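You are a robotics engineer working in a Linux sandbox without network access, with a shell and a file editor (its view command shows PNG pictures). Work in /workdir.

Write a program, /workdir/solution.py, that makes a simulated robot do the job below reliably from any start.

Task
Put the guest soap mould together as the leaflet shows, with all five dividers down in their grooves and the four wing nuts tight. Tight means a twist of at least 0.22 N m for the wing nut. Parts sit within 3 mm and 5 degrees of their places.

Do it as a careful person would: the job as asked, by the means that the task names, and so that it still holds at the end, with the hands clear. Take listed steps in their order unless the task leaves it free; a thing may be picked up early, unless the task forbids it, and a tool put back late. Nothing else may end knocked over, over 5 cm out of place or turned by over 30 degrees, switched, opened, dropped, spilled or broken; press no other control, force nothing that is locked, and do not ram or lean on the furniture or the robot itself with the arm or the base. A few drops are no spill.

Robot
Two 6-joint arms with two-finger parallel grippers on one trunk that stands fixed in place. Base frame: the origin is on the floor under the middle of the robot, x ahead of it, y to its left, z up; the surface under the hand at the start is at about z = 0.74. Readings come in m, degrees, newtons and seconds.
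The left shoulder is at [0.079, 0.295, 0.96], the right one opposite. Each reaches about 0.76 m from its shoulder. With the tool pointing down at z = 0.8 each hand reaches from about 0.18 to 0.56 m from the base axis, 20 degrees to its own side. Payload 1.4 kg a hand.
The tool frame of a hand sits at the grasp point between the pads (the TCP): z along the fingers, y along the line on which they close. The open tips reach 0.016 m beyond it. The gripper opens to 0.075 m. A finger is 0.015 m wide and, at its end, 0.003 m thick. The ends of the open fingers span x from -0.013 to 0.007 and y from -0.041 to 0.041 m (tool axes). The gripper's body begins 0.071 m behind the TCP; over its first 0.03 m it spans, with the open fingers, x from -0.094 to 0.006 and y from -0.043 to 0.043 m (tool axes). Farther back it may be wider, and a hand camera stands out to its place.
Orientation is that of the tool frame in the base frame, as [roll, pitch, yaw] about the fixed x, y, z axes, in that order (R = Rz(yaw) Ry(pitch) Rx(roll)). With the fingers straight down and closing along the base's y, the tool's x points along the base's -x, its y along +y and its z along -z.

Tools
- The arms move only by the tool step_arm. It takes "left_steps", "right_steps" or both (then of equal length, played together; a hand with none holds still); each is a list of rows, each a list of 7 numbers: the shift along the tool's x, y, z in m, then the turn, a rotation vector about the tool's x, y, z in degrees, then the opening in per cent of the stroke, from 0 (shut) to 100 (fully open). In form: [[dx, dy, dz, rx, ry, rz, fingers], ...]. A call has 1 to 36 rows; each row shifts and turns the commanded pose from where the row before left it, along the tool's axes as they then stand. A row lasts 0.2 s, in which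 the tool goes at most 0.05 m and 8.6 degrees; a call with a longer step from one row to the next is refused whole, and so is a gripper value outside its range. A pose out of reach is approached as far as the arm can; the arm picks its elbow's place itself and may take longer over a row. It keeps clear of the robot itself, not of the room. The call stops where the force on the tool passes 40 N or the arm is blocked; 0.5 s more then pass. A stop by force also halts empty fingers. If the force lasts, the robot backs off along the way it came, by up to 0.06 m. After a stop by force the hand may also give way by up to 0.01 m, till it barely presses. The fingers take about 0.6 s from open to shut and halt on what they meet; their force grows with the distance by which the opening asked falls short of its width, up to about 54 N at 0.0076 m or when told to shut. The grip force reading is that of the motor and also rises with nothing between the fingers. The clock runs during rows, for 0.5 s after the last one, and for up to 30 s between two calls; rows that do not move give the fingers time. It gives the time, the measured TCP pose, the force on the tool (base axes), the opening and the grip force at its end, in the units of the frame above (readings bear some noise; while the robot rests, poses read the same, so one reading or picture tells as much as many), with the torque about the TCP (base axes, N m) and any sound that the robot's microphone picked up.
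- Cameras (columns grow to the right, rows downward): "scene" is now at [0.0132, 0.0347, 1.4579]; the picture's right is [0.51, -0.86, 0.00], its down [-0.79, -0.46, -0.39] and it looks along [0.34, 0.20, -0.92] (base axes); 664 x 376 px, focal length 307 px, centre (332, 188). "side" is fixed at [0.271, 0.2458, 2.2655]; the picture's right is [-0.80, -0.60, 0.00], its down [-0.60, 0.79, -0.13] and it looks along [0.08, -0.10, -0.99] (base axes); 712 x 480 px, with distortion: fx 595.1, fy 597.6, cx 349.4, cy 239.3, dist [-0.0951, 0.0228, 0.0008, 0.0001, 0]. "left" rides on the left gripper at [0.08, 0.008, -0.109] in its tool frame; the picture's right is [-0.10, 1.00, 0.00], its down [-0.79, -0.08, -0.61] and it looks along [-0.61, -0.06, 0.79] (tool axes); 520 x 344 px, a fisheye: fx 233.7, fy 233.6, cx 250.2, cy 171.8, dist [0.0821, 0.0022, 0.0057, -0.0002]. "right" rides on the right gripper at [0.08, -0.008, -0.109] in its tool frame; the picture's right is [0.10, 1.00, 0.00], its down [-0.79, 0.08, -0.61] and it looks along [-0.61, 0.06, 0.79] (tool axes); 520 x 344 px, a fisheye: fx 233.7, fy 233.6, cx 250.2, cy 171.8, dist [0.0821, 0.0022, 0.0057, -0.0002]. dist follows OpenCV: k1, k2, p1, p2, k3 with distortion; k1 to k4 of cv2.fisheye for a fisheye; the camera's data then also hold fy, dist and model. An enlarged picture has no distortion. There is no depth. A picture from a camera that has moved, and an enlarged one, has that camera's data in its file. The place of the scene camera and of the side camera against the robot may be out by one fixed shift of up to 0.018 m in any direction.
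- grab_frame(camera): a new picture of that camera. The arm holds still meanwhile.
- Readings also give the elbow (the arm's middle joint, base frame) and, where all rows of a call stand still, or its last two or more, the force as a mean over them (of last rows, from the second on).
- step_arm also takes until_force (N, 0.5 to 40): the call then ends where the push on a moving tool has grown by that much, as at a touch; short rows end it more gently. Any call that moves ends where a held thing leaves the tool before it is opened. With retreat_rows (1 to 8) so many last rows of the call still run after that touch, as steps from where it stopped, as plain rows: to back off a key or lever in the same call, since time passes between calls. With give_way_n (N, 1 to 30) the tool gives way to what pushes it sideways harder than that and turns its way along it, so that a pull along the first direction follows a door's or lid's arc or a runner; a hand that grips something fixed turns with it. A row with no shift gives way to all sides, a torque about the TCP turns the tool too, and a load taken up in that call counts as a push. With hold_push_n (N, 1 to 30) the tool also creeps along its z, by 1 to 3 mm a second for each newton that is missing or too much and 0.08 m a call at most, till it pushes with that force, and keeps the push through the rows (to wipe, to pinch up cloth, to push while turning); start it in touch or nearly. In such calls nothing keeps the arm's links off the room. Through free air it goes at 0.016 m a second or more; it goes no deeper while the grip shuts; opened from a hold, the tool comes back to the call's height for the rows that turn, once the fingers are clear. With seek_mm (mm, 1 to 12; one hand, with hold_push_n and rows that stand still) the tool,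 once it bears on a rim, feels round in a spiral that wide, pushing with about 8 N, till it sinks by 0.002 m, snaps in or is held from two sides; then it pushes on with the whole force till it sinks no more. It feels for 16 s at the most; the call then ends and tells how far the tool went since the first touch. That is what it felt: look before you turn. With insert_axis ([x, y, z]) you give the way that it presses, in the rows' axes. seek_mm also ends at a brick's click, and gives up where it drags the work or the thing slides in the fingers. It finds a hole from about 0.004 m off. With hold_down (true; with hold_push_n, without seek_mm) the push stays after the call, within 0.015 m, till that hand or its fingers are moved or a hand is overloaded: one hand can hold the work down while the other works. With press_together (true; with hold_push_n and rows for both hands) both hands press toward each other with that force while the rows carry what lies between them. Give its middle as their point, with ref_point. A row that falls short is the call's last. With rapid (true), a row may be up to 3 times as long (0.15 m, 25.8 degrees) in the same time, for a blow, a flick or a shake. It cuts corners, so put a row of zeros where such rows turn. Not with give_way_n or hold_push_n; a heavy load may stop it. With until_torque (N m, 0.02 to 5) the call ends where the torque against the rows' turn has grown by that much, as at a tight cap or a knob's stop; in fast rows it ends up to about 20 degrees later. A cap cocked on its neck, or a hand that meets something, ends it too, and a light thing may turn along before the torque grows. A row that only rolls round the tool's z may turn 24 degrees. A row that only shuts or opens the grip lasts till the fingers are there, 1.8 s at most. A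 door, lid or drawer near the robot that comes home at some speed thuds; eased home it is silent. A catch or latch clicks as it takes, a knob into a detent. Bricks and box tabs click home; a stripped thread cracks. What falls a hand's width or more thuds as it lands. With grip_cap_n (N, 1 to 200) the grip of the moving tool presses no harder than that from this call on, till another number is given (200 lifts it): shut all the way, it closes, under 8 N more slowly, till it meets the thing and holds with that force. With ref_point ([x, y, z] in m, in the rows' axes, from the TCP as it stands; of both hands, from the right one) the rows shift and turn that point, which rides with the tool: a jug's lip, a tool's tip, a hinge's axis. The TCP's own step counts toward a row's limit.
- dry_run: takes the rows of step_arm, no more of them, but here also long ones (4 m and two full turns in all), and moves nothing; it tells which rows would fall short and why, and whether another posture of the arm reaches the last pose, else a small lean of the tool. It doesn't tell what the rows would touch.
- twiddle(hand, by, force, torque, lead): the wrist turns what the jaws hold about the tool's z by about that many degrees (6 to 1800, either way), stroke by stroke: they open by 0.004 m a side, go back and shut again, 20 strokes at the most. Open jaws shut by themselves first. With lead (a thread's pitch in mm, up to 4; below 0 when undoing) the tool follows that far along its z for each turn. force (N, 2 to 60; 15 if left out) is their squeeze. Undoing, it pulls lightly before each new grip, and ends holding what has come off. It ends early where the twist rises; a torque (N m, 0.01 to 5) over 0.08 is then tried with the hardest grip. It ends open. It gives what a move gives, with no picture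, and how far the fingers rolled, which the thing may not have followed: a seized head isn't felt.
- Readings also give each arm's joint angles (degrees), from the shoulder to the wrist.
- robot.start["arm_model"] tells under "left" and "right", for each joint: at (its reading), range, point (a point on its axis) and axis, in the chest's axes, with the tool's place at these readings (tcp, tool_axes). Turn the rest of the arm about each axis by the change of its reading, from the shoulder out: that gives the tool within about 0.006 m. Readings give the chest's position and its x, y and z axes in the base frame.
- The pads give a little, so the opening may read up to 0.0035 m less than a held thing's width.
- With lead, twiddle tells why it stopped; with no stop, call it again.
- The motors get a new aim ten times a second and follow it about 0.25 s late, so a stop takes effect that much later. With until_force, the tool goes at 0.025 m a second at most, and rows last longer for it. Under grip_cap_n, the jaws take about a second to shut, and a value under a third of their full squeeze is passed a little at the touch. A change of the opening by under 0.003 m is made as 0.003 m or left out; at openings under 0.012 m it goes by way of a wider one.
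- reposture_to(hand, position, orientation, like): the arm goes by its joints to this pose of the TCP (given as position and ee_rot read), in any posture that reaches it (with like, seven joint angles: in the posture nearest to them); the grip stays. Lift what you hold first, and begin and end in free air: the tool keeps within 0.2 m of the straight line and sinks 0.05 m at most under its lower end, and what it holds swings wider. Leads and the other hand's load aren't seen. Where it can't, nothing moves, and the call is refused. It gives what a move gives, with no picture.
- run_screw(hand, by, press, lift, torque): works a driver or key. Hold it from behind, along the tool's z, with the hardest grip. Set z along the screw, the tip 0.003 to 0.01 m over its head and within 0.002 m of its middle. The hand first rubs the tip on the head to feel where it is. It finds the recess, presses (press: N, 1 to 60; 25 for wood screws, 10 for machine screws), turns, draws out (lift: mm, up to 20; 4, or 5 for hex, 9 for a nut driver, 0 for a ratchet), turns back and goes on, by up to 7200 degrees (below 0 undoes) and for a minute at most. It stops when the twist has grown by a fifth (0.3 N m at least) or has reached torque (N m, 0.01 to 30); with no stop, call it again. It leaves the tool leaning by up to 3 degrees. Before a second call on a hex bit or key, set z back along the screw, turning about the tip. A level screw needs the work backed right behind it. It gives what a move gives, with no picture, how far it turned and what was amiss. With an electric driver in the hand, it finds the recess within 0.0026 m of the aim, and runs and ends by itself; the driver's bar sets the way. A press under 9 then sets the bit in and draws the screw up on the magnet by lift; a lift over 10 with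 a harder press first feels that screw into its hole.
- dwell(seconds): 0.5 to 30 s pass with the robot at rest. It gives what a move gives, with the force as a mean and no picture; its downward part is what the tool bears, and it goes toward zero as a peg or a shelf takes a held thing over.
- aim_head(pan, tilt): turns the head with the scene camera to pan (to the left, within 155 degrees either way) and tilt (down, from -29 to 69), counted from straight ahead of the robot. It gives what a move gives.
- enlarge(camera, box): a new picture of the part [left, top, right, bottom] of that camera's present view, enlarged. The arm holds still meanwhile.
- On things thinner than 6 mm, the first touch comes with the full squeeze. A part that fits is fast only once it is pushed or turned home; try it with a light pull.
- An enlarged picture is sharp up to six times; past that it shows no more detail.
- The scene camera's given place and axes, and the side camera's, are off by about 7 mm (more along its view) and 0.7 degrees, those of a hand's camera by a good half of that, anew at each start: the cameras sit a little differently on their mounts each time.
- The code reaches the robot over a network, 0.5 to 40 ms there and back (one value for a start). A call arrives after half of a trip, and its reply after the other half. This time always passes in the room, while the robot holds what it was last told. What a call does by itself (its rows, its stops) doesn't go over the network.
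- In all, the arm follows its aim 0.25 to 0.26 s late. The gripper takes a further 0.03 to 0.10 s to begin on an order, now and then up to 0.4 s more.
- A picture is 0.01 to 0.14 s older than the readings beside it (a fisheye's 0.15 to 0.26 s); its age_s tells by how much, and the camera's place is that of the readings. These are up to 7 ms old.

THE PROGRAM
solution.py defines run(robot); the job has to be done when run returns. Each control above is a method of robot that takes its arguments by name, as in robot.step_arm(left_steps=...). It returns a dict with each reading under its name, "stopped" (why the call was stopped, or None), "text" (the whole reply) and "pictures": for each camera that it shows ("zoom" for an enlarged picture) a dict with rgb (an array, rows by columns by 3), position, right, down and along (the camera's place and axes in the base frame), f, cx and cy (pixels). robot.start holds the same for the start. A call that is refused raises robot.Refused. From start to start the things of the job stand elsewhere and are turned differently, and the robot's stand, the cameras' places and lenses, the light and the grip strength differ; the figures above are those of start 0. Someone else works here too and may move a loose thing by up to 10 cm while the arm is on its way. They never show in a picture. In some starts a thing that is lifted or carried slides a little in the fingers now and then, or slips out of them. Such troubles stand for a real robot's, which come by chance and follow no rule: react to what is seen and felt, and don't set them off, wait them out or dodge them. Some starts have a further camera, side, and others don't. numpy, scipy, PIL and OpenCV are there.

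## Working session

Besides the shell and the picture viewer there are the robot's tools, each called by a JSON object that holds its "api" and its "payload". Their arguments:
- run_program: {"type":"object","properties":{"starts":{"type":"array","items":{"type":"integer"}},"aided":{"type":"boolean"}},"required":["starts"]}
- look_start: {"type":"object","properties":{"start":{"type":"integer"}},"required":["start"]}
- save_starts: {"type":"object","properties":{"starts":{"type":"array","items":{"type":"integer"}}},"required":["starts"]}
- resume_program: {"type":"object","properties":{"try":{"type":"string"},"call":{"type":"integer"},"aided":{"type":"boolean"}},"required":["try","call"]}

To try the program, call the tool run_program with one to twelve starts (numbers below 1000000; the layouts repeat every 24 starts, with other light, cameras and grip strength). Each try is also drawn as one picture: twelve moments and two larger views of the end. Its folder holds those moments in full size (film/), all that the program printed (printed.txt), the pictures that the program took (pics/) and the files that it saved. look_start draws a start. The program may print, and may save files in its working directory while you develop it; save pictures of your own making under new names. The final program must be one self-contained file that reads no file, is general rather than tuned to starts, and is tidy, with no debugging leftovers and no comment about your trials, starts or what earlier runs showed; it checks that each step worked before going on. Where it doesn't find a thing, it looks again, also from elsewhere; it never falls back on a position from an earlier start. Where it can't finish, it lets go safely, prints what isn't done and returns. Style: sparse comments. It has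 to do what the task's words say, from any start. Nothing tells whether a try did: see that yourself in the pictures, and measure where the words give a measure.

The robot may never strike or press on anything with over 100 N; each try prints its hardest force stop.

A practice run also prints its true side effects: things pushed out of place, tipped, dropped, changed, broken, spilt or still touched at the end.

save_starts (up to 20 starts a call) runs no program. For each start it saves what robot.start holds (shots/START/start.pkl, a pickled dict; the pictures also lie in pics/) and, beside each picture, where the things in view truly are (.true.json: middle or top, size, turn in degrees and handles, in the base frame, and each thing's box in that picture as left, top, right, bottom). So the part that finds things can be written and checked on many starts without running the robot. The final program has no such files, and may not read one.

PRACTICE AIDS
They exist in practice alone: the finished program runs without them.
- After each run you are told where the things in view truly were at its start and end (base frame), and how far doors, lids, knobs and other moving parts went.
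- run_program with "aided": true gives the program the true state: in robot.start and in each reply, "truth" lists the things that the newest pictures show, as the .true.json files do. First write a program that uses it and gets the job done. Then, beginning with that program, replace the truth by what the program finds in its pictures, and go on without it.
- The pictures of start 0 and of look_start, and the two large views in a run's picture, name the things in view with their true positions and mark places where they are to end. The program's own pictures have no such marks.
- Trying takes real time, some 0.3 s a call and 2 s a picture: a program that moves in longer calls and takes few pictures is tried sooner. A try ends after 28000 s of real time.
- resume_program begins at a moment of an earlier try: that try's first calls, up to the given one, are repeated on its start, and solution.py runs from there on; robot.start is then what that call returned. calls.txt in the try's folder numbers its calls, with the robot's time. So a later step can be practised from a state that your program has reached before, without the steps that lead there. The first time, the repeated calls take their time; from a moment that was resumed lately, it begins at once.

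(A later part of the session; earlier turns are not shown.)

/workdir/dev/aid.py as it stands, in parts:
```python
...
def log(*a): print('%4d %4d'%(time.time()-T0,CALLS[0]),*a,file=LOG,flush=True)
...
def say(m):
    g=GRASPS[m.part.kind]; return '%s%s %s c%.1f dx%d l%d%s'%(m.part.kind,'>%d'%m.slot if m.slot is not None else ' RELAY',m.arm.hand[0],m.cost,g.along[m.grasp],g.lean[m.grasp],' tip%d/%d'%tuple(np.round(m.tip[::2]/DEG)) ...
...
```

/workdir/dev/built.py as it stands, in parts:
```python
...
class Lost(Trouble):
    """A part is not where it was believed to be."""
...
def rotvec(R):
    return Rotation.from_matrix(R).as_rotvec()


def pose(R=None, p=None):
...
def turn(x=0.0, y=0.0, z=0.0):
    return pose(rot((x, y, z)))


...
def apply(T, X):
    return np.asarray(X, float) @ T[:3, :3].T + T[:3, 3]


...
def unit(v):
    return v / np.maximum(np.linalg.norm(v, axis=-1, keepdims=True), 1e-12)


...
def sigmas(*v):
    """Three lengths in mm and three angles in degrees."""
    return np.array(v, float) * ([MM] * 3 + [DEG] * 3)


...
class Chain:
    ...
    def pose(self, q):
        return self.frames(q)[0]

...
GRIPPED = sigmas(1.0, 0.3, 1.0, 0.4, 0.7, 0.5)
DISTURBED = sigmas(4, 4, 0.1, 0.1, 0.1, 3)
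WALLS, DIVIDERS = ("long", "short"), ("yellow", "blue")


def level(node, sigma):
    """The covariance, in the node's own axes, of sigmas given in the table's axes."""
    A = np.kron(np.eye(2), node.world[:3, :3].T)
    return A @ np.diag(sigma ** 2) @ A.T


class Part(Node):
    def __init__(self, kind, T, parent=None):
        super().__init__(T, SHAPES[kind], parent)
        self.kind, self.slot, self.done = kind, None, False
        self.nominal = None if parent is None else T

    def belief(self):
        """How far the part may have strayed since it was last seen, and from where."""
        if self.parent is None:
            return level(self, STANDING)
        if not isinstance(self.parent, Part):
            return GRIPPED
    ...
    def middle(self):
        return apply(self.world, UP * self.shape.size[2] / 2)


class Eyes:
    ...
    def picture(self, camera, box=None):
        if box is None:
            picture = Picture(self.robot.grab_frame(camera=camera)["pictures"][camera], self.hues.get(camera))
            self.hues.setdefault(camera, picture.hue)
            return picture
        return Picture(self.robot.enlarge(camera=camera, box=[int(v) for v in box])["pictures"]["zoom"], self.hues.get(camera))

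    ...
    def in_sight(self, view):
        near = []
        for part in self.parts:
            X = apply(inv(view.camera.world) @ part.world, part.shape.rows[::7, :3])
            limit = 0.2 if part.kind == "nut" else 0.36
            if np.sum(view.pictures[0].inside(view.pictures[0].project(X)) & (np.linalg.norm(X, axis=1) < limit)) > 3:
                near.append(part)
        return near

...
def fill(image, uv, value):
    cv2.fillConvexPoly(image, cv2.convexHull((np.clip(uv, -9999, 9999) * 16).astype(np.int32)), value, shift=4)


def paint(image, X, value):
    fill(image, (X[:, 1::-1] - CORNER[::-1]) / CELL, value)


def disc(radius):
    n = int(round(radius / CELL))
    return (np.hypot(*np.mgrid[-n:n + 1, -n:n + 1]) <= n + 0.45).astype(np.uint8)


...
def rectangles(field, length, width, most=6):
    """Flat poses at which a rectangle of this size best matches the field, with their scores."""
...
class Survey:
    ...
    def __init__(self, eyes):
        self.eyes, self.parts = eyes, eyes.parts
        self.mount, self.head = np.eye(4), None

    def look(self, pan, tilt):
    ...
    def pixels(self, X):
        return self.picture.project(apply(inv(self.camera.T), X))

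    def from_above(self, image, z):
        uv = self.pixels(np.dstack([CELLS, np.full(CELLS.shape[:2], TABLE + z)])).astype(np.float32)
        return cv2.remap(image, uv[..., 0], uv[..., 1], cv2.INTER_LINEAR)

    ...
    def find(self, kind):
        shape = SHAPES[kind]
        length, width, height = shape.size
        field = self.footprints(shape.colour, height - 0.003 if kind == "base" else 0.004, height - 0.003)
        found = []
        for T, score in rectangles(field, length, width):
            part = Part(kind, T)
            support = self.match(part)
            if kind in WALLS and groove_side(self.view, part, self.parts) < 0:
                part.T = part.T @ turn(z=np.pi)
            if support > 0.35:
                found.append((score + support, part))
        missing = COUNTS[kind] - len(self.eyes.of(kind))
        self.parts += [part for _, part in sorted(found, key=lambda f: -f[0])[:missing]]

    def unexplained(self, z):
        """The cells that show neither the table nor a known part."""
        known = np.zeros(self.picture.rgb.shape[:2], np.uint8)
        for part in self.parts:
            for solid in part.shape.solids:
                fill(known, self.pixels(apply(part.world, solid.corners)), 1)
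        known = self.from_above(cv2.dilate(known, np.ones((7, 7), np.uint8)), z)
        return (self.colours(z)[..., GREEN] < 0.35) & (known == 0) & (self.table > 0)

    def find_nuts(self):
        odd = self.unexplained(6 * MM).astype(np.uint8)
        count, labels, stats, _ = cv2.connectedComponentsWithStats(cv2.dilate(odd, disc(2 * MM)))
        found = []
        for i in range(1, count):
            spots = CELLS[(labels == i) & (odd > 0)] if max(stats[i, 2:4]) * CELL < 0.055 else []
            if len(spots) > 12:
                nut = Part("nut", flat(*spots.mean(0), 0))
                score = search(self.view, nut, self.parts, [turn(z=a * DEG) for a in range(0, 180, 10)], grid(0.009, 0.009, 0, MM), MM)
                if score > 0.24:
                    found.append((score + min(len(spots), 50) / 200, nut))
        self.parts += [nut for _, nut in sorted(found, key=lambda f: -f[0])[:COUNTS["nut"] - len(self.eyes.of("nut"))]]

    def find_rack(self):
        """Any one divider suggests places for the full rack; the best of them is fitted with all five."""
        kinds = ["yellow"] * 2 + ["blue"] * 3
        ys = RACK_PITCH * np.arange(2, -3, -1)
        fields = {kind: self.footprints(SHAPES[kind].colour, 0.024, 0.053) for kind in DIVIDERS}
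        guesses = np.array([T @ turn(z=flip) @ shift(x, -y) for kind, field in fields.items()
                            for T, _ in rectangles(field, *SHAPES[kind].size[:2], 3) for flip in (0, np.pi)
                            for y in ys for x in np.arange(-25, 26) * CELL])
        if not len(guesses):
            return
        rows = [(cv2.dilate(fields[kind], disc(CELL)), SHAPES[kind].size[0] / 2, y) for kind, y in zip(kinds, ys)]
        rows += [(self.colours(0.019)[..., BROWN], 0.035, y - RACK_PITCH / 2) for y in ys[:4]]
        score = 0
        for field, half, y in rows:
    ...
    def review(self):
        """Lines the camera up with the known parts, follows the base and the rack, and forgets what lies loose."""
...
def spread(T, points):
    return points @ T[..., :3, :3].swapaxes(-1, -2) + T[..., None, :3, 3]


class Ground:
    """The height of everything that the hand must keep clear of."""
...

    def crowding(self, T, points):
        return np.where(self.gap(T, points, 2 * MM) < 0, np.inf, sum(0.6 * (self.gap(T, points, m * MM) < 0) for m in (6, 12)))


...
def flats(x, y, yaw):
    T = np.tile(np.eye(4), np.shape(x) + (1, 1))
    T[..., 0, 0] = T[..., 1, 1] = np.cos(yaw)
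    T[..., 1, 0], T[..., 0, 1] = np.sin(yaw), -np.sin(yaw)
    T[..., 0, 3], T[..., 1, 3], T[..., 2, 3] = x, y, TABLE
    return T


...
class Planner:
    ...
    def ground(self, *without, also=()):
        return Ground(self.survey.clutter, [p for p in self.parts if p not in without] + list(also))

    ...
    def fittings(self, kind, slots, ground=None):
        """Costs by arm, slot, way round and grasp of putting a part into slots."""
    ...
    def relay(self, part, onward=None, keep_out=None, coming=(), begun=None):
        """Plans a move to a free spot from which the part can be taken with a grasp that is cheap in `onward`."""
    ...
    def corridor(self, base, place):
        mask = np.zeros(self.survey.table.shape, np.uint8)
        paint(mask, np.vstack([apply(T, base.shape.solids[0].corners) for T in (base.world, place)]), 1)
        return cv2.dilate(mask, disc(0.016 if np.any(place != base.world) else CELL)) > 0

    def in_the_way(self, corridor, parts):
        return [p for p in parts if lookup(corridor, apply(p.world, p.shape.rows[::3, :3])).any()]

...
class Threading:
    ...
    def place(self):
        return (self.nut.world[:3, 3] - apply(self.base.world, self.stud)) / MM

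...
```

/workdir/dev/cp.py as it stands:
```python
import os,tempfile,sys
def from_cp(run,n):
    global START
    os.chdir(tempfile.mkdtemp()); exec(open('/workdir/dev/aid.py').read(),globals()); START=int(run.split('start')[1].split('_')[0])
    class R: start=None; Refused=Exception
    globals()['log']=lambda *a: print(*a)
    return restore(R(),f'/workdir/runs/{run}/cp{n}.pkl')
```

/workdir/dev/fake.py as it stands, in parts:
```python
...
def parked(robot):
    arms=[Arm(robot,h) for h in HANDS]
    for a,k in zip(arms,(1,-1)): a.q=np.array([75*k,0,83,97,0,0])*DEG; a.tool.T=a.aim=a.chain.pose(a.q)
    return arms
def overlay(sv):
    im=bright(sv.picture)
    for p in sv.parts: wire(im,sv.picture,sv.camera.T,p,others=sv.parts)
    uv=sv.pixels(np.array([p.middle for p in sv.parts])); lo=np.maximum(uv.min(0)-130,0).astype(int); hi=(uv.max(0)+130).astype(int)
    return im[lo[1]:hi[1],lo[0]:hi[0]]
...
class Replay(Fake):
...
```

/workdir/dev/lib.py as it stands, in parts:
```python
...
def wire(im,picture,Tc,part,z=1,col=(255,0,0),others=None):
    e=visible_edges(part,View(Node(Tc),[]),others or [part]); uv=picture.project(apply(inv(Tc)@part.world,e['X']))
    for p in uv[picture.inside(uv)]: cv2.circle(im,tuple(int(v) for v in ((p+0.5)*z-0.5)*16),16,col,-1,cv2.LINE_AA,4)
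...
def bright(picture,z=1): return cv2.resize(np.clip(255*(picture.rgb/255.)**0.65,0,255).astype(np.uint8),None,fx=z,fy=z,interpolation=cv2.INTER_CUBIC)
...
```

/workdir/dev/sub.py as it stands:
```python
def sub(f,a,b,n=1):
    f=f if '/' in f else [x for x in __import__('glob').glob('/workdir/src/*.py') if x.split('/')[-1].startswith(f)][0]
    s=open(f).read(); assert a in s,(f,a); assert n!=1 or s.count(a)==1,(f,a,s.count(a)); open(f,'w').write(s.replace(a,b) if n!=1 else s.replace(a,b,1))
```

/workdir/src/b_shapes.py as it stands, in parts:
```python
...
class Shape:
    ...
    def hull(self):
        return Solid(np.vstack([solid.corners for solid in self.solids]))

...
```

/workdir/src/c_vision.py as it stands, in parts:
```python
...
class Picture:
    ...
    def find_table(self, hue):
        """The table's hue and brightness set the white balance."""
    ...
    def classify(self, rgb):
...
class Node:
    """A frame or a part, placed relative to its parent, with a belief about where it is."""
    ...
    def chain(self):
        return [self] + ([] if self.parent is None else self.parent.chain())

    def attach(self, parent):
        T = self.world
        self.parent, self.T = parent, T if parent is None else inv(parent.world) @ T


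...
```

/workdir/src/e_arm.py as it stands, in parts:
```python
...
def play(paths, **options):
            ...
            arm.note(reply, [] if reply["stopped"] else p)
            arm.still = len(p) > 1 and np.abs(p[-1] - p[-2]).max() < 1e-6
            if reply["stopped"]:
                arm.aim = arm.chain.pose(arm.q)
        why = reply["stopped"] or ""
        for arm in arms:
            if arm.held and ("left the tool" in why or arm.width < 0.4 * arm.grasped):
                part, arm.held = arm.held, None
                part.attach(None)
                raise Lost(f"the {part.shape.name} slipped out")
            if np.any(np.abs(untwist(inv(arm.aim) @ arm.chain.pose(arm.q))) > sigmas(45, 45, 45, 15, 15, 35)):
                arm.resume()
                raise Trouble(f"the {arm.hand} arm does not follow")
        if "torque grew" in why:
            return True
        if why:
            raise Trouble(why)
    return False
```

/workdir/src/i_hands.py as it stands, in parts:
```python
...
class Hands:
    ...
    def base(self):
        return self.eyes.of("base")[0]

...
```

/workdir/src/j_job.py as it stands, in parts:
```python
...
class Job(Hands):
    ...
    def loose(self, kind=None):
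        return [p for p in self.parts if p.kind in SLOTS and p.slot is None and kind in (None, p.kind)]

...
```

View /workdir/runs/032_start41/film.png

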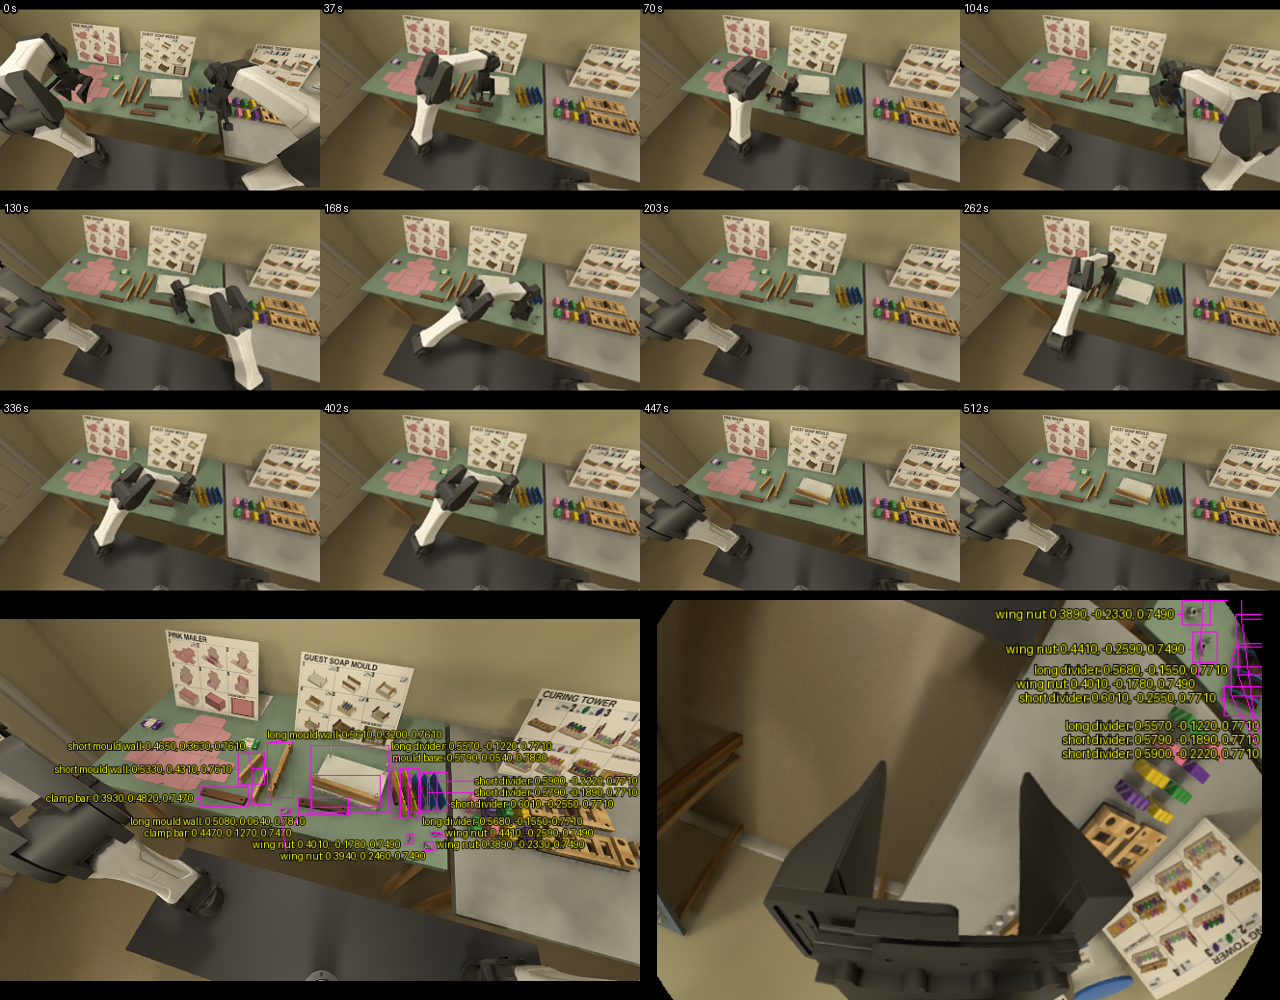

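```bash
cd /workdir && sed -n 60,72p runs/032_start41/log.txt | cut -c1-220; ls runs/032_start41/pics | head -30; ls runs/032_start41/film; cat dev/fake.py dev/t7.py dev/t8.py
```

```text
 376  101   spot 0.90/322 across 0.63/180 False
 377  102    reach [ 1.24  0.99  0.43 -0.18  0.16 -0.1 ] [ 1.24  0.99  0.43 -0.18  0.16 -0.1 ] [ 0.6 -0.4  0.5]
 378  103    reach [ 0.2   0.54 -1.48 -0.01  0.07 -0.  ] [ 0.2   0.54 -1.48 -0.01  0.07 -0.  ] [-2.8 -1.5  1.5]
 384  106 dragged [-89.21 -11.89   0.03] [-79.43  -5.94   2.43] width 0.0051 force [ 5.34  2.03 -2.28]
 394  111   . fit21 r [ 1.3 -0.9  1.7  0.1  0.3 -0. ] ba:0.95/398 ba:0.99/147 ra:0.91/39 ye:0.73/77 ye:0.78/98 bl:0.62/34 bl:0.82/28 bl:0.73/32
 394  111    base off model [-5.63 -5.85  0.04 -0.04  0.04 -2.78] 0.9498806682577565
 394  111 checkpoint
 412  111 base [  17.72 -141.73    0.04   -0.04    0.04   -5.64]
 412  111 checkpoint
 422  111 checkpoint
 423  111 MOVE long>1 l c0.8 dx0 l-10
 439  115   . fit22 l [ 0.8 -0.1 -1.1  0.  -0.1  0.1] ba:0.96/299 lo:0.73/134 lo:0.62/128 sh:1.00/44 sh:0.99/85 ba:0.92/46
 439  115   spot 0.73/134 across 0.76/54 0.9151664
000_left.json
000_left.png
000_right.json
000_right.png
000_scene.json
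000_scene.png
000_side.json
000_side.png
004_scene.json
004_scene.png
005_zoom.json
005_zoom.png
006_zoom.json
006_zoom.png
007_zoom.json
007_zoom.png
008_zoom.json
008_zoom.png
009_zoom.json
009_zoom.png
010_zoom.json
010_zoom.png
011_zoom.json
011_zoom.png
012_zoom.json
012_zoom.png
013_zoom.json
013_zoom.png
017_left.json
017_left.png
00_0s.png
01_37s.png
02_70s.png
03_104s.png
04_130s.png
05_168s.png
06_203s.png
07_262s.png
08_336s.png
09_402s.png
10_447s.png
11_512s.png
exec(open('/workdir/dev/lib.py').read())
class Fake:
    def __init__(s,n):
        s.d=pickle.load(open(f'/workdir/data/survey{n}.pkl','rb')); s.start=pickle.load(open(f'/workdir/shots/{n}/start.pkl','rb')); s.k=0
    def aim_head(s,**k): pass
    def grab_frame(s,camera): s.k=0; return dict(pictures=dict(scene=s.d['full']))
    def enlarge(s,camera,box): s.k+=1; return dict(pictures=dict(zoom=s.d['tiles'][s.k-1]))
def parked(robot):
    arms=[Arm(robot,h) for h in HANDS]
    for a,k in zip(arms,(1,-1)): a.q=np.array([75*k,0,83,97,0,0])*DEG; a.tool.T=a.aim=a.chain.pose(a.q)
    return arms
def overlay(sv):
    im=bright(sv.picture)
    for p in sv.parts: wire(im,sv.picture,sv.camera.T,p,others=sv.parts)
    uv=sv.pixels(np.array([p.middle for p in sv.parts])); lo=np.maximum(uv.min(0)-130,0).astype(int); hi=(uv.max(0)+130).astype(int)
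    return im[lo[1]:hi[1],lo[0]:hi[0]]
def load_shot(f):
    d=json.load(open(f[:-4]+'.json')); d['rgb']=cv2.imread(f)[...,::-1].copy(); return d
class Replay(Fake):
    def __init__(s,run,k=0):
        n=int(run.split('start')[1].split('_')[0]); s.start=pickle.load(open(f'/workdir/shots/{n%24}/start.pkl','rb')); s.k=0
        F=sorted(glob.glob(f'/workdir/runs/{run}/pics/*_scene.png'))[1:]; i=int(os.path.basename(F[k]).split('_')[0])
        s.d=dict(full=load_shot(F[k]),tiles=[load_shot(f'/workdir/runs/{run}/pics/{i+1+t:03d}_zoom.png') for t in range(9)])
exec(open('/workdir/dev/fake.py').read())
def log(*a): pass
ims=[];hs=[];N=list(map(int,sys.argv[1:])) or range(24)
for n in N:
    r=Fake(n); eyes=Eyes(r,parked(r)); sv=Survey(eyes); t=time.time(); sv.run(); t=time.time()-t
    E=[];miss=[]
    for th in truth(n):
        k=KEY[th['name']]; c=[p for p in eyes.of(k) if np.linalg.norm(p.middle[:2]-th['centre'][:2])<0.03]
        if not c: miss.append(k); continue
        p=min(c,key=lambda p:np.linalg.norm(p.middle[:2]-th['centre'][:2])); E.append((k,*((p.middle[:2]-th['centre'][:2])/MM),wrap(yaw_of(p.world)-th['yaw']*DEG,2*np.pi if k in WALLS else np.pi)/DEG))
    e=np.array([x[1:] for x in E]); m=np.median(e,0); d=e-m
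    print(n,'%.1fs'%t,'n',len(eyes.parts),'miss',miss,'off',m,'bad',[(x[0],*np.round(v).astype(int).tolist()) for x,v in zip(E,d) if max(abs(v[:2]))>5 or abs(v[2])>(12 if x[0]=='nut' else 2.5)],'cam',(untwist(sv.camera.T@inv(sv.picture.given))/U)[3:5],'%.0f'%((sv.camera.T-sv.picture.given)[2,3]/MM),flush=True)
    ims.append(overlay(sv)); h=np.clip((sv.clutter-TABLE)/0.2,0,1)**0.5*255; hs.append(np.dstack([h,sv.table*80+h*0.5,h*0])[::-1,::-1].astype(np.uint8))
    pickle.dump(([(p.kind,p.world) for p in eyes.parts],sv.clutter,sv.table),open(f'/workdir/data/found{n}.pkl','wb'))
mosaic(ims[:6],'/workdir/pics/a.png',cols=2,size=(900,560),tags=list(N)); mosaic(hs,'/workdir/pics/b.png',cols=4,size=(375,280),tags=list(N))
exec(open('/workdir/dev/fake.py').read())
def log(*a): out.append(' '.join(str(v) for v in a))
def checkpoint(j): pass
def say(m):
    g=GRASPS[m.part.kind]; return '%s%s %s c%.1f dx%d l%d%s'%(m.part.kind,'>%d'%m.slot if m.slot is not None else ' RELAY',m.arm.hand[0],m.cost,g.along[m.grasp],g.lean[m.grasp],' tip%d/%d'%tuple(np.round(m.tip[::2]/DEG)) if m.tip is not None and m.tip.any() else '')
class Sim(Job):
    def use(s,a): pass
    def carry_out(s,m):
        if m.cost>2 or m.slot is None: out.append(say(m))
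        p=m.part; p.parent=None; p.T=m.goal; p.slot=m.slot
        if m.slot is not None: p.attach(s.base); p.done=True
    def drag(s,a,stud,g,pull): s.base.T=dragged(s.base.T,stud,pull)[-1]; out.append('%s%.0f'%(a.hand[0].upper(),np.linalg.norm(pull)/MM)); return True
def setup(n):
    r=Fake(n); j=Sim(r); sv=j.survey; P,sv.clutter,sv.table=pickle.load(open(f'/workdir/data/found{n}.pkl','rb'))
    j.parts+=[Part(k,T) for k,T in P]
    for p in j.parts:
        if p.kind in DIVIDERS: p.attach(j.eyes.of('rack')[0])
    th=[t for t in truth(n) if t['name']=='mould base'][0]; off=np.r_[j.base.middle[:2]-th['centre'][:2],0]
    for a in j.arms: a.calibration.state[17:20]=off
    return j
def picture(pl):
    h=np.clip((pl.ground().heights[0]-TABLE)/0.12,0,1)**0.5*255; return np.dstack([h,pl.survey.table*80+h*0.5,h*0])[::-1,::-1][120:460,60:600].astype(np.uint8)
out=[]
if __name__=='__main__' and len(sys.argv)>2:
  ims=[];N=list(map(int,sys.argv[2:]))
  for n in N:
    j=setup(n); out=[]; t0=time.time()
    try:
        for k in range(70):
            if not j.undone(): break
            j.step()
        else: out.append('ENDLESS')
    except Trouble as e: out.append('TROUBLE %s'%e)
    ims.append(picture(j.planner))
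    print(n,'%.0fs'%(time.time()-t0),np.r_[j.base.T[:2,3],yaw_of(j.base.T)/DEG],' | '.join(o for o in out if o[:4] not in('PLAC','base')),flush=True)
  mosaic(ims,f'/workdir/pics/{sys.argv[1]}.png',cols=4,size=(430,270),tags=N)
```

```bash
cd /workdir && cat > dev/t16.py <<'EOF'
exec(open('/workdir/dev/cp.py').read())
import matplotlib
job=from_cp('032_start41',97)
pl=job.planner; base=job.base; place=job.place
cor=pl.corridor(base,place)
print('place',place[:2,3],'in the way',[(p.kind,p.middle[:2]) for p in pl.in_the_way(cor,job.loose())])
keep_out = cv2.dilate(cor.astype(np.uint8), disc(0.014)) > 0
for p in pl.in_the_way(cor,job.loose()):
    picks,_=pl.picks(p,pl.ground(p)); print(picks.min(1))
    m=pl.relay(p,pl.fittings(p.kind, place @ np.array(SLOTS[p.kind])).min((1, 2)),keep_out,[Node(place,MOULD)]); print(say(m))
    m=pl.relay(p,None,keep_out,[Node(place,MOULD)]); print(say(m))
h=np.clip((pl.ground().heights[0]-TABLE)/0.12,0,1)**0.5*255
im=np.dstack([h,pl.survey.table*80+h*0.5,keep_out*120])[::-1,::-1][120:460,60:600].astype(np.uint8)
cv2.imwrite('/workdir/pics/a.png',cv2.resize(im[...,::-1],None,fx=2,fy=2))
EOF
sed -i '/import matplotlib/d' dev/t16.py; python3 dev/t16.py
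```

```text
place [0.44 0.04] in the way [('bar', array([0.45, 0.12]))]
[0.  0.3]
impossible bar
impossible bar
```

View /workdir/pics/a.png

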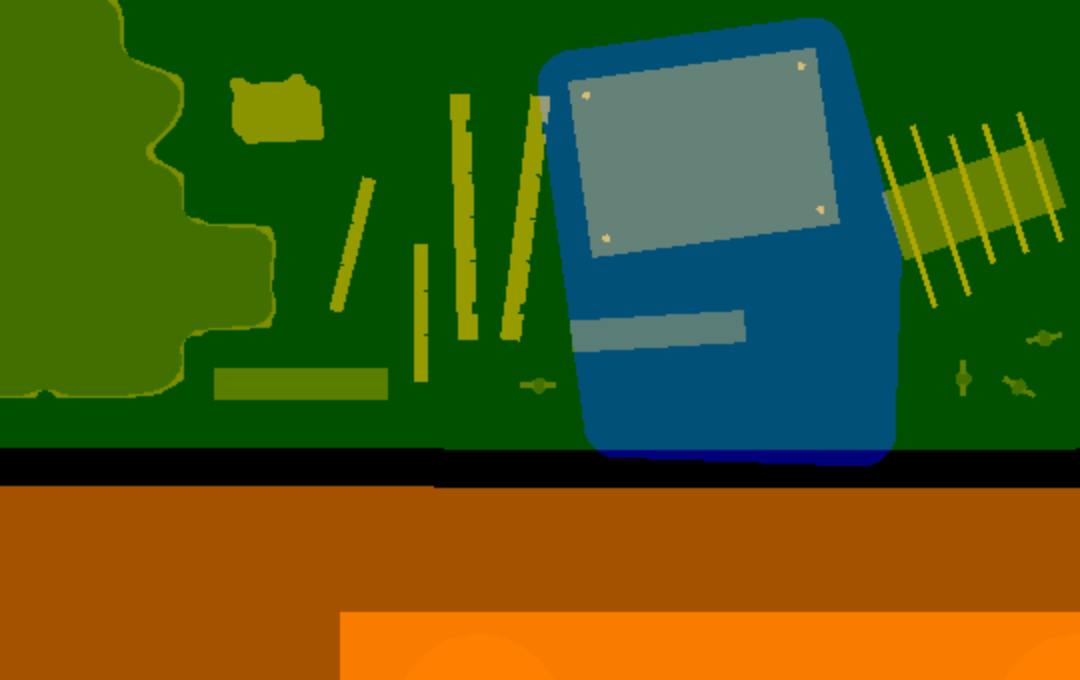

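```bash
cd /workdir && grep -l "slipped out" runs/*/log.txt; for r in 032_start38 032_start39 032_start40; do echo == $r; grep -n -B7 -A3 "slipped out" runs/$r/log.txt | cut -c1-230 | head -40; done; echo; grep -h "SLID" -B0 runs/0{29,30,31,32}_*/log.txt | wc -l; for f in runs/0{29,30,31,32}_*/log.txt; do awk -v f=$f '/MOVE/{m=$4} /SLID/{print f,m,$0}' $f | cut -c6-140; done
```

```text
runs/027_start0/log.txt
runs/027_start8/log.txt
runs/031_start27/log.txt
runs/032_start38/log.txt
runs/032_start39/log.txt
runs/032_start40/log.txt
== 032_start38
350-1166  452   spot 0.82/82 across 0.13/6 False
351-1167  453    reach [-0.63 -1.26 -0.11  0.29 -0.04 -0.07] [-0.63 -1.26 -0.11  0.29 -0.04 -0.07] [-1.3 -0.4  0.8]
352-1169  455   . fit81 r [-0.8 -0.   0.4 -0.1 -0.1 -0.1] ba:0.86/42 lo:0.88/15 ba:0.73/91 ra:0.90/148 nu:0.84/102 nu:0.81/101
353-1169  455   spot 0.73/91 across 0.06/3 False
354-1170  456    reach [-0.9   0.46 -0.23  0.06 -0.08 -0.16] [-0.9   0.46 -0.23  0.06 -0.08 -0.16] [ 0.2 -1.   1.9]
355-1171  457 took bar [-0.9   0.   -0.23  0.   -0.08 -0.  ] width 0.0291 49.5
356-1172  458   ! step_arm stopped in row 4 (right hand): the held thing left the tool; the commanded pose is now the measured one
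357:1172  458 TROUBLE the clamp bar slipped out
358-1184  471   review base 0.8166007905138339
359-1184  471   review rack 0.9261363636363636
360-1190  471 STOCK [] [('bar', [0.41, -0.264]), ('nut', [0.342, -0.281]), ('nut', [0.291, -0.172]), ('nut', [0.315, -0.226]), ('nut', [0.346, -0.16])]
== 032_start39
396-1323  497   spot 0.92/112 across 0.91/43 False
397-1324  498    reach [-0.06 -0.74 -0.39  0.08 -0.25  0.38] [-0.06 -0.74 -0.39  0.08 -0.25  0.38] [-1.9 -1.   0.2]
398-1326  500   . fit90 l [-0.2  0.1  0.   0.  -0.1 -0. ] ba:0.89/76 lo:0.97/78 sh:0.86/31 ba:0.96/124
399-1326  500   spot 0.96/124 across 0.84/52 False
400-1327  501    reach [ 0.55 -0.43  0.05  0.08 -0.05  0.08] [ 0.55 -0.43  0.05  0.08 -0.05  0.08] [-3.1 -0.7  0.8]
401-1328  502 took bar [ 0.55 -0.    0.05  0.   -0.05  0.  ] width 0.029 52.7
402-1333  504   ! step_arm stopped in row 17 (left hand): the held thing left the tool; the commanded pose is now the measured one
403:1333  504 TROUBLE the clamp bar slipped out
404-1344  517   review base 0.6957903097696585
405-1344  517   review rack 0.7840909090909091
406-1349  517 STOCK [] [('bar', [0.572, 0.212]), ('nut', [0.313, -0.109]), ('nut', [0.344, -0.012]), ('nut', [0.306, -0.043]), ('nut', [0.391, -0.106])]
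== 032_start40
335-1189  415   spot 0.98/112 across 1.00/35 False
336-1190  416    reach [ 0.94  0.66 -0.56  0.12  0.15 -0.31] [ 0.94  0.66 -0.56  0.12  0.15 -0.31] [-0.6  0.2  0.3]
337-1191  418   . fit75 l [-0.1 -0.2  0.2  0.  -0.  -0. ] ba:1.00/120
338-1191  418   spot 1.00/120 across 1.00/47 False
339-1192  419    reach [-0.98 -0.96 -0.67  0.25  0.01 -0.16] [-0.98 -0.96 -0.67  0.25  0.01 -0.16] [-0.2  0.   0.3]
340-1193  420 took bar [-0.98 -0.   -0.67  0.    0.01 -0.  ] width 0.0292 52.0
341-1196  422   ! step_arm stopped in row 7 (left hand): the held thing left the tool; the commanded pose is now the measured one
342:1196  422 TROUBLE the clamp bar slipped out
343-1208  435   review base 0.7991869918699187
344-1208  435   review rack 0.9545454545454546
345-1214  435 STOCK [] [('bar', [0.271, 0.418]), ('bar', [0.469, 0.308]), ('nut', [0.245, -0.246]), ('nut', [0.319, -0.121]), ('nut', [0.262, -0.155]), ('nut', [0.358, -0.228])]

41
029_start0/log.txt long>1  592  163   SLID [ 0.  0. -6.  0.  0.  0.]
029_start0/log.txt blue>2 1238  325   SLID [ 1.  0. -4.  0.  0.  0.]
029_start1/log.txt nut  356   92   SLID [-1.37  0.   -4.43  0.    9.    0.  ]
029_start1/log.txt nut 2067  549   SLID [-0.71  0.   -1.31  0.   13.5   0.  ]
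029_start19/log.txt short>0 1264  401   SLID [-7.48  0.   -3.99  0.   -7.5   0.  ]
029_start19/log.txt short>0 1308  409   SLID [ 7.56  0.    2.24  0.   -4.5  -0.  ]
029_start19/log.txt short>0 1354  417   SLID [-6. -0.  4.  0.  0.  0.]
029_start19/log.txt short>0 1391  425   SLID [ 6.  0. -4.  0.  0.  0.]
029_start5/log.txt nut  360   91   SLID [-0.95  0.   -0.01  0.    6.    0.  ]
029_start5/log.txt yellow>0  936  249   SLID [-1.06  0.   -8.81  0.    3.    0.  ]
029_start5/log.txt yellow>1 1171  296   SLID [ 0.  0. -5.  0.  0.  0.]
029_start5/log.txt blue>2 1377  343   SLID [ 2.  0. -4.  0.  0.  0.]
031_start30/log.txt long>0  638  275   SLID [ 3.32  0.   -4.24 -0.   -4.   -0.  ]
031_start33/log.txt long>0  475  184   SLID [ 1.69  0.   -3.34 -0.   -2.   -0.  ]
032_start36/log.txt yellow>1 1006  372   SLID [ -2.56   0.   -12.64   0.     8.     0.  ]
032_start36/log.txt blue>0 1262  474   SLID [ -8.15  -0.   -12.14  -0.    12.    -0.  ]
032_start37/log.txt long>1  746  228   SLID [ 1.25  0.   -5.98 -0.   -4.   -0.  ]
032_start39/log.txt yellow>0  910  326   SLID [ 0.96  0.   -6.63 -0.    2.    0.  ]
032_start42/log.txt nut  417  105   SLID [-3.36  0.   -2.57  0.   18.    0.  ]
032_start42/log.txt long  563  159   SLID [ 0.66  0.   -4.02 -0.   -2.   -0.  ]
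032_start42/log.txt long>0  820  261   SLID [-1. -0.  3.  0.  0.  0.]
```

```bash
cd /workdir && grep -n -E "MOVE|TROUBLE|PLACE|STOCK|review|checkpoint" runs/032_start39/log.txt | cut -c1-200 | tail -42; ls runs/032_start39/pics/*_scene.png
```

```text
288:1010  367 MOVE blue>1 r c2.7 dx44 l-26
322:1132  414 checkpoint
323:1132  414 MOVE blue>2 l c2.9 dx44 l-26
347:1210  443 checkpoint
348:1210  443 MOVE blue>0 r c4.1 dx44 l-34
371:1276  470 checkpoint
372:1277  470 MOVE bar>0 l c0.0 dx0 l-10
393:1318  494 checkpoint
394:1318  494 MOVE bar>1 l c0.2 dx0 l-10
403:1333  504 TROUBLE the clamp bar slipped out
404:1344  517   review base 0.6957903097696585
405:1344  517   review rack 0.7840909090909091
406:1349  517 STOCK [] [('bar', [0.572, 0.212]), ('nut', [0.313, -0.109]), ('nut', [0.344, -0.012]), ('nut', [0.306, -0.043]), ('nut', [0.391, -0.106])]
407:1349  517 checkpoint
408:1349  517 MOVE bar>1 l c3.2 dx-10 l-18
411:1362  520 TROUBLE the clamp bar is not where it was
412:1412  533   review base 0.19892058596761758
413:1412  533   review rack 0.7329545454545454
414:1419  533 STOCK [] [('bar', [0.617, 0.177]), ('nut', [0.314, -0.11]), ('nut', [0.346, -0.015]), ('nut', [0.307, -0.045]), ('nut', [0.392, -0.108])]
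415:1419  533 checkpoint
416:1420  533 TROUBLE no way to bring a clamp bar to its place
417:1438  543   review base 0.6875945537065052
418:1438  543   review rack 0.875
419:1444  543 STOCK [] [('bar', [0.617, 0.177]), ('nut', [0.312, -0.114]), ('nut', [0.345, -0.018]), ('nut', [0.306, -0.047]), ('nut', [0.391, -0.111])]
420:1444  543 checkpoint
421:1455  543 PLACE [-45.52  33.59  -0.34   0.13   0.16   0.  ]
424:1476  546 TROUBLE the base is not where it was
425:1488  559   review base 0.7163498098859316
426:1488  559   review rack 0.8920454545454546
427:1492  559 STOCK [] [('bar', [0.646, 0.156]), ('nut', [0.311, -0.114]), ('nut', [0.343, -0.016]), ('nut', [0.304, -0.046]), ('nut', [0.39, -0.111])]
428:1492  559 checkpoint
430:1498  559 checkpoint
431:1502  559 checkpoint
432:1502  559 TROUBLE no way to bring a clamp bar to its place
433:1514  569   review base 0.7188449848024316
434:1514  569   review rack 0.8920454545454546
435:1518  569 STOCK [] [('bar', [0.646, 0.156]), ('nut', [0.311, -0.113]), ('nut', [0.343, -0.016]), ('nut', [0.304, -0.046]), ('nut', [0.39, -0.111])]
436:1518  569 checkpoint
437:1529  569 PLACE [-45.57  33.53  -0.33   0.13   0.17   0.  ]
439:1534  569 checkpoint
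440:1539  569 checkpoint
441:1540  569 TROUBLE no way to bring a clamp bar to its place
runs/032_start39/pics/000_scene.png
runs/032_start39/pics/003_scene.png
runs/032_start39/pics/118_scene.png
runs/032_start39/pics/551_scene.png
runs/032_start39/pics/567_scene.png
runs/032_start39/pics/577_scene.png
runs/032_start39/pics/593_scene.png
runs/032_start39/pics/603_scene.png
```

```bash
cd /workdir && cat dev/sub.py && cp -r src src_032 && python3 - <<'EOF'
exec(open('/workdir/dev/sub.py').read())
sub('f_w','''        self.kind, self.slot, self.done = kind, None, False
        self.nominal = None if parent is None else T

    def belief(self):
        """How far the part may have strayed since it was last seen, and from where."""
        if self.parent is None:
            return level(self, STANDING)
''','''        self.kind, self.slot, self.done, self.lost = kind, None, False, False
        self.nominal = None if parent is None else T

    @property
    def propped(self):
        """Whether the part is loose but does not stand flat on the table."""
        return self.parent is None and (abs(self.T[2, 3] - TABLE) > 1.5 * MM or self.T[2, 2] < np.cos(2 * DEG))

    def belief(self):
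        """How far the part may have strayed since it was last seen, and from where."""
        if self.parent is None:
            return 0.25 * FALLEN if self.propped else level(self, STANDING)
''')
sub('f_w','''DISTURBED = sigmas(4, 4, 0.1, 0.1, 0.1, 3)
''','''DISTURBED = sigmas(4, 4, 0.1, 0.1, 0.1, 3)
FALLEN = sigmas(5, 5, 5, 10, 4, 4)
''')
sub('e_a','''                part.attach(None)
                raise Lost(''','''                part.attach(None)
                part.lost = True
                raise Lost(''')
sub('g_s','''        for part in self.parts:
            if part.shape.colour in colours:
                paint(field, apply(part.world, part.shape.hull.corners), 0.0)
''','''        for part in self.parts:
            paint(field, apply(part.world, part.shape.hull.corners), 0.0)
''')
sub('g_s','''            if support > 0.35:
                found.append((score + support, part))
        missing = COUNTS[kind] - len(self.eyes.of(kind))
        self.parts += [part for _, part in sorted(found, key=lambda f: -f[0])[:missing]]
''','''            if support > 0.35:
                found.append((score + support, part))
        self.adopt(kind, found)

    def adopt(self, kind, found):
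        """Takes on the best of the scored finds; those that a close look has failed to confirm before come last."""
        def rank(find):
            return 0.4 * sum(np.linalg.norm(find[1].middle - p.middle) < 0.012 for p in self.phantoms if p.kind == kind) - find[0]

        self.parts += [part for _, part in sorted(found, key=rank)[:COUNTS[kind] - len(self.eyes.of(kind))]]

    def find_fallen(self, kind):
        """Tries a part in the poses in which it could rest on or against the others."""
        shape = SHAPES[kind]
        length, width, height = shape.size
        colour = self.picture.classify(self.picture.rgb)[..., shape.colour].copy()
        for part in self.parts:
            if part.shape.colour == shape.colour:
                fill(colour, self.pixels(apply(part.world, part.shape.hull.corners)), 0.3)
        ground = Ground(np.zeros(self.table.shape, np.float32), self.parts)
        steps = flats(*(v.ravel() for v in np.meshgrid(np.arange(-24, 25, 6) * MM, np.arange(-24, 25, 3) * MM, np.arange(-15, 16, 3) * DEG)))
        along = np.linspace(-0.48, 0.48, 16)[:, None] * length
        found = []
        for z in (0.01, 0.045, 0.08):
            for seed, _ in rectangles(self.from_above(colour, z) * self.table, length, width + 0.006, 2):
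                T = ground.rest(seed @ steps, length, width)
                middle, axis = spread(T, [UP * height / 2]), T[:, None, :3, 0]
                aside = unit(np.cross(axis, middle - self.camera.T[:3, 3]))
                half = np.abs(aside @ T[:, :3, :3]) @ shape.size[:, None] / 2
                rings = [np.hstack([middle + along * axis + k * (half + d) * aside for k in (-1, 1)]) for d in (-2.5 * MM, 3 * MM)]
                rings.append(middle + np.array([[-1], [1]]) * (length / 2 + 0.008) * axis)
                uv = [np.clip(self.pixels(X), 0, self.picture.size - 1).astype(int) for X in rings]
                scores = sum(weight * colour[v[..., 1], v[..., 0]].mean(1) for weight, v in zip((1, -0.6, -0.3), uv))
                part = Part(kind, T[scores.argmax()])
                support = Fit([self.view], [part], {part: 0.6 * FALLEN}, self.parts, (5, 3, 2, 1)).support(part)[0]
                log("   fallen?", z, T[scores.argmax()][:3, 3], part.middle * 1000, rotvec(part.T[:3, :3]) / DEG, "%.2f %.2f" % (scores.max(), support))
                if scores.max() > 0.35 and support > 0.35:
                    found.append((scores.max() + support, part))
        return found
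''')
sub('g_s','''        self.parts += [nut for _, nut in sorted(found, key=lambda f: -f[0])[:COUNTS["nut"] - len(self.eyes.of("nut"))]]
''','''        self.adopt("nut", found)
''')
sub('g_s','''        self.mount, self.head = np.eye(4), None
''','''        self.mount, self.head, self.phantoms = np.eye(4), None, []
''')
sub('h_p','''    def crowding(self''','''    def rest(self, T, length, width):
        """How a beam would come to lie at these places, pitching along its length."""
        tries = T[:, None] @ np.array([turn(y=a * DEG) for a in range(-48, 49, 3)])
        gaps = self.gap(tries, [(x, y * (width / 2 - 4 * MM), 0) for x in np.linspace(-0.48, 0.48, 24) * length for y in (-1, 0, 1)], 4 * MM)
        T = tries[np.arange(len(T)), gaps.argmax(1)]
        T[:, 2, 3] -= gaps.max(1)
        return T

    def crowding(self''')
EOF
grep -n "clamp bar" runs/032_start39/printed.txt | head -5; cat > dev/t17.py <<'EOF'
exec(open('/workdir/dev/cp.py').read())
job=from_cp('032_start39',494)
exec(open('/workdir/dev/fake.py').read().split('\n',1)[1].replace('def parked','def parked_'))
r=Replay('032_start39',int(sys.argv[1])); sv=job.survey; job.eyes.robot=r; sv.head=(15,58)
for a in job.arms: a.q=parked(a); a.tool.T=a.chain.pose(a.q)
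bar=job.loose('bar')[0]; job.parts.remove(bar)
sv.look(15,58); sv.review(); sv.find_table()
t=time.time(); found=sv.find_fallen('bar'); print(time.time()-t); sv.adopt('bar',found)
print('base',job.base.middle*1000)
im=overlay(sv); uv=sv.pixels(job.parts[-1].middle).astype(int)
im=bright(sv.picture,3)
for p in job.eyes.of('bar'): wire(im,sv.picture,sv.camera.T,p,3,others=sv.parts)
c=sv.picture.classify(sv.picture.rgb)[...,BROWN]; c=np.dstack([cv2.resize(c,None,fx=3,fy=3)*255]*3).astype(np.uint8)
u,v=uv*3; cv2.imwrite('/workdir/pics/a.png',np.hstack([x[v-400:v+500,u-350:u+550] for x in (im,c)])[...,::-1])
EOF
python3 dev/t17.py 2
```

```text
def sub(f,a,b,n=1):
    f=f if '/' in f else [x for x in __import__('glob').glob('/workdir/src/*.py') if x.split('/')[-1].startswith(f)][0]
    s=open(f).read(); assert a in s,(f,a); assert n!=1 or s.count(a)==1,(f,a,s.count(a)); open(f,'w').write(s.replace(a,b) if n!=1 else s.replace(a,b,1))
1:Not done: 1 x clamp bar
  review base 0.7103559870550162
  review rack 0.8295454545454546
   fallen? 0.01 [0.57 0.19 0.74] [570.46 194.5  750.26] [-0.18 -1.91 91.53] 0.65 0.79
   fallen? 0.01 [0.56 0.2  0.76] [555.9  202.72 768.9 ] [ 0.1  -0.11 90.81] 0.64 0.78
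   fallen? 0.045 [0.56 0.19 0.75] [561.02 194.41 762.47] [-3.09  3.16 87.54] 0.46 0.75
   fallen? 0.045 [0.51 0.18 0.82] [505.04 183.06 825.79] [ 1.73 -8.94 89.39] 0.45 0.27
   fallen? 0.08 [0.5  0.18 0.82] [501.99 179.58 821.93] [ 4.77 -6.16 83.26] 0.44 0.21
   fallen? 0.08 [0.49 0.18 0.81] [485.9  175.08 817.46] [ 0.06  0.37 90.49] 0.44 0.30
9.010024070739746
base [418.58 175.29 749.96]
```

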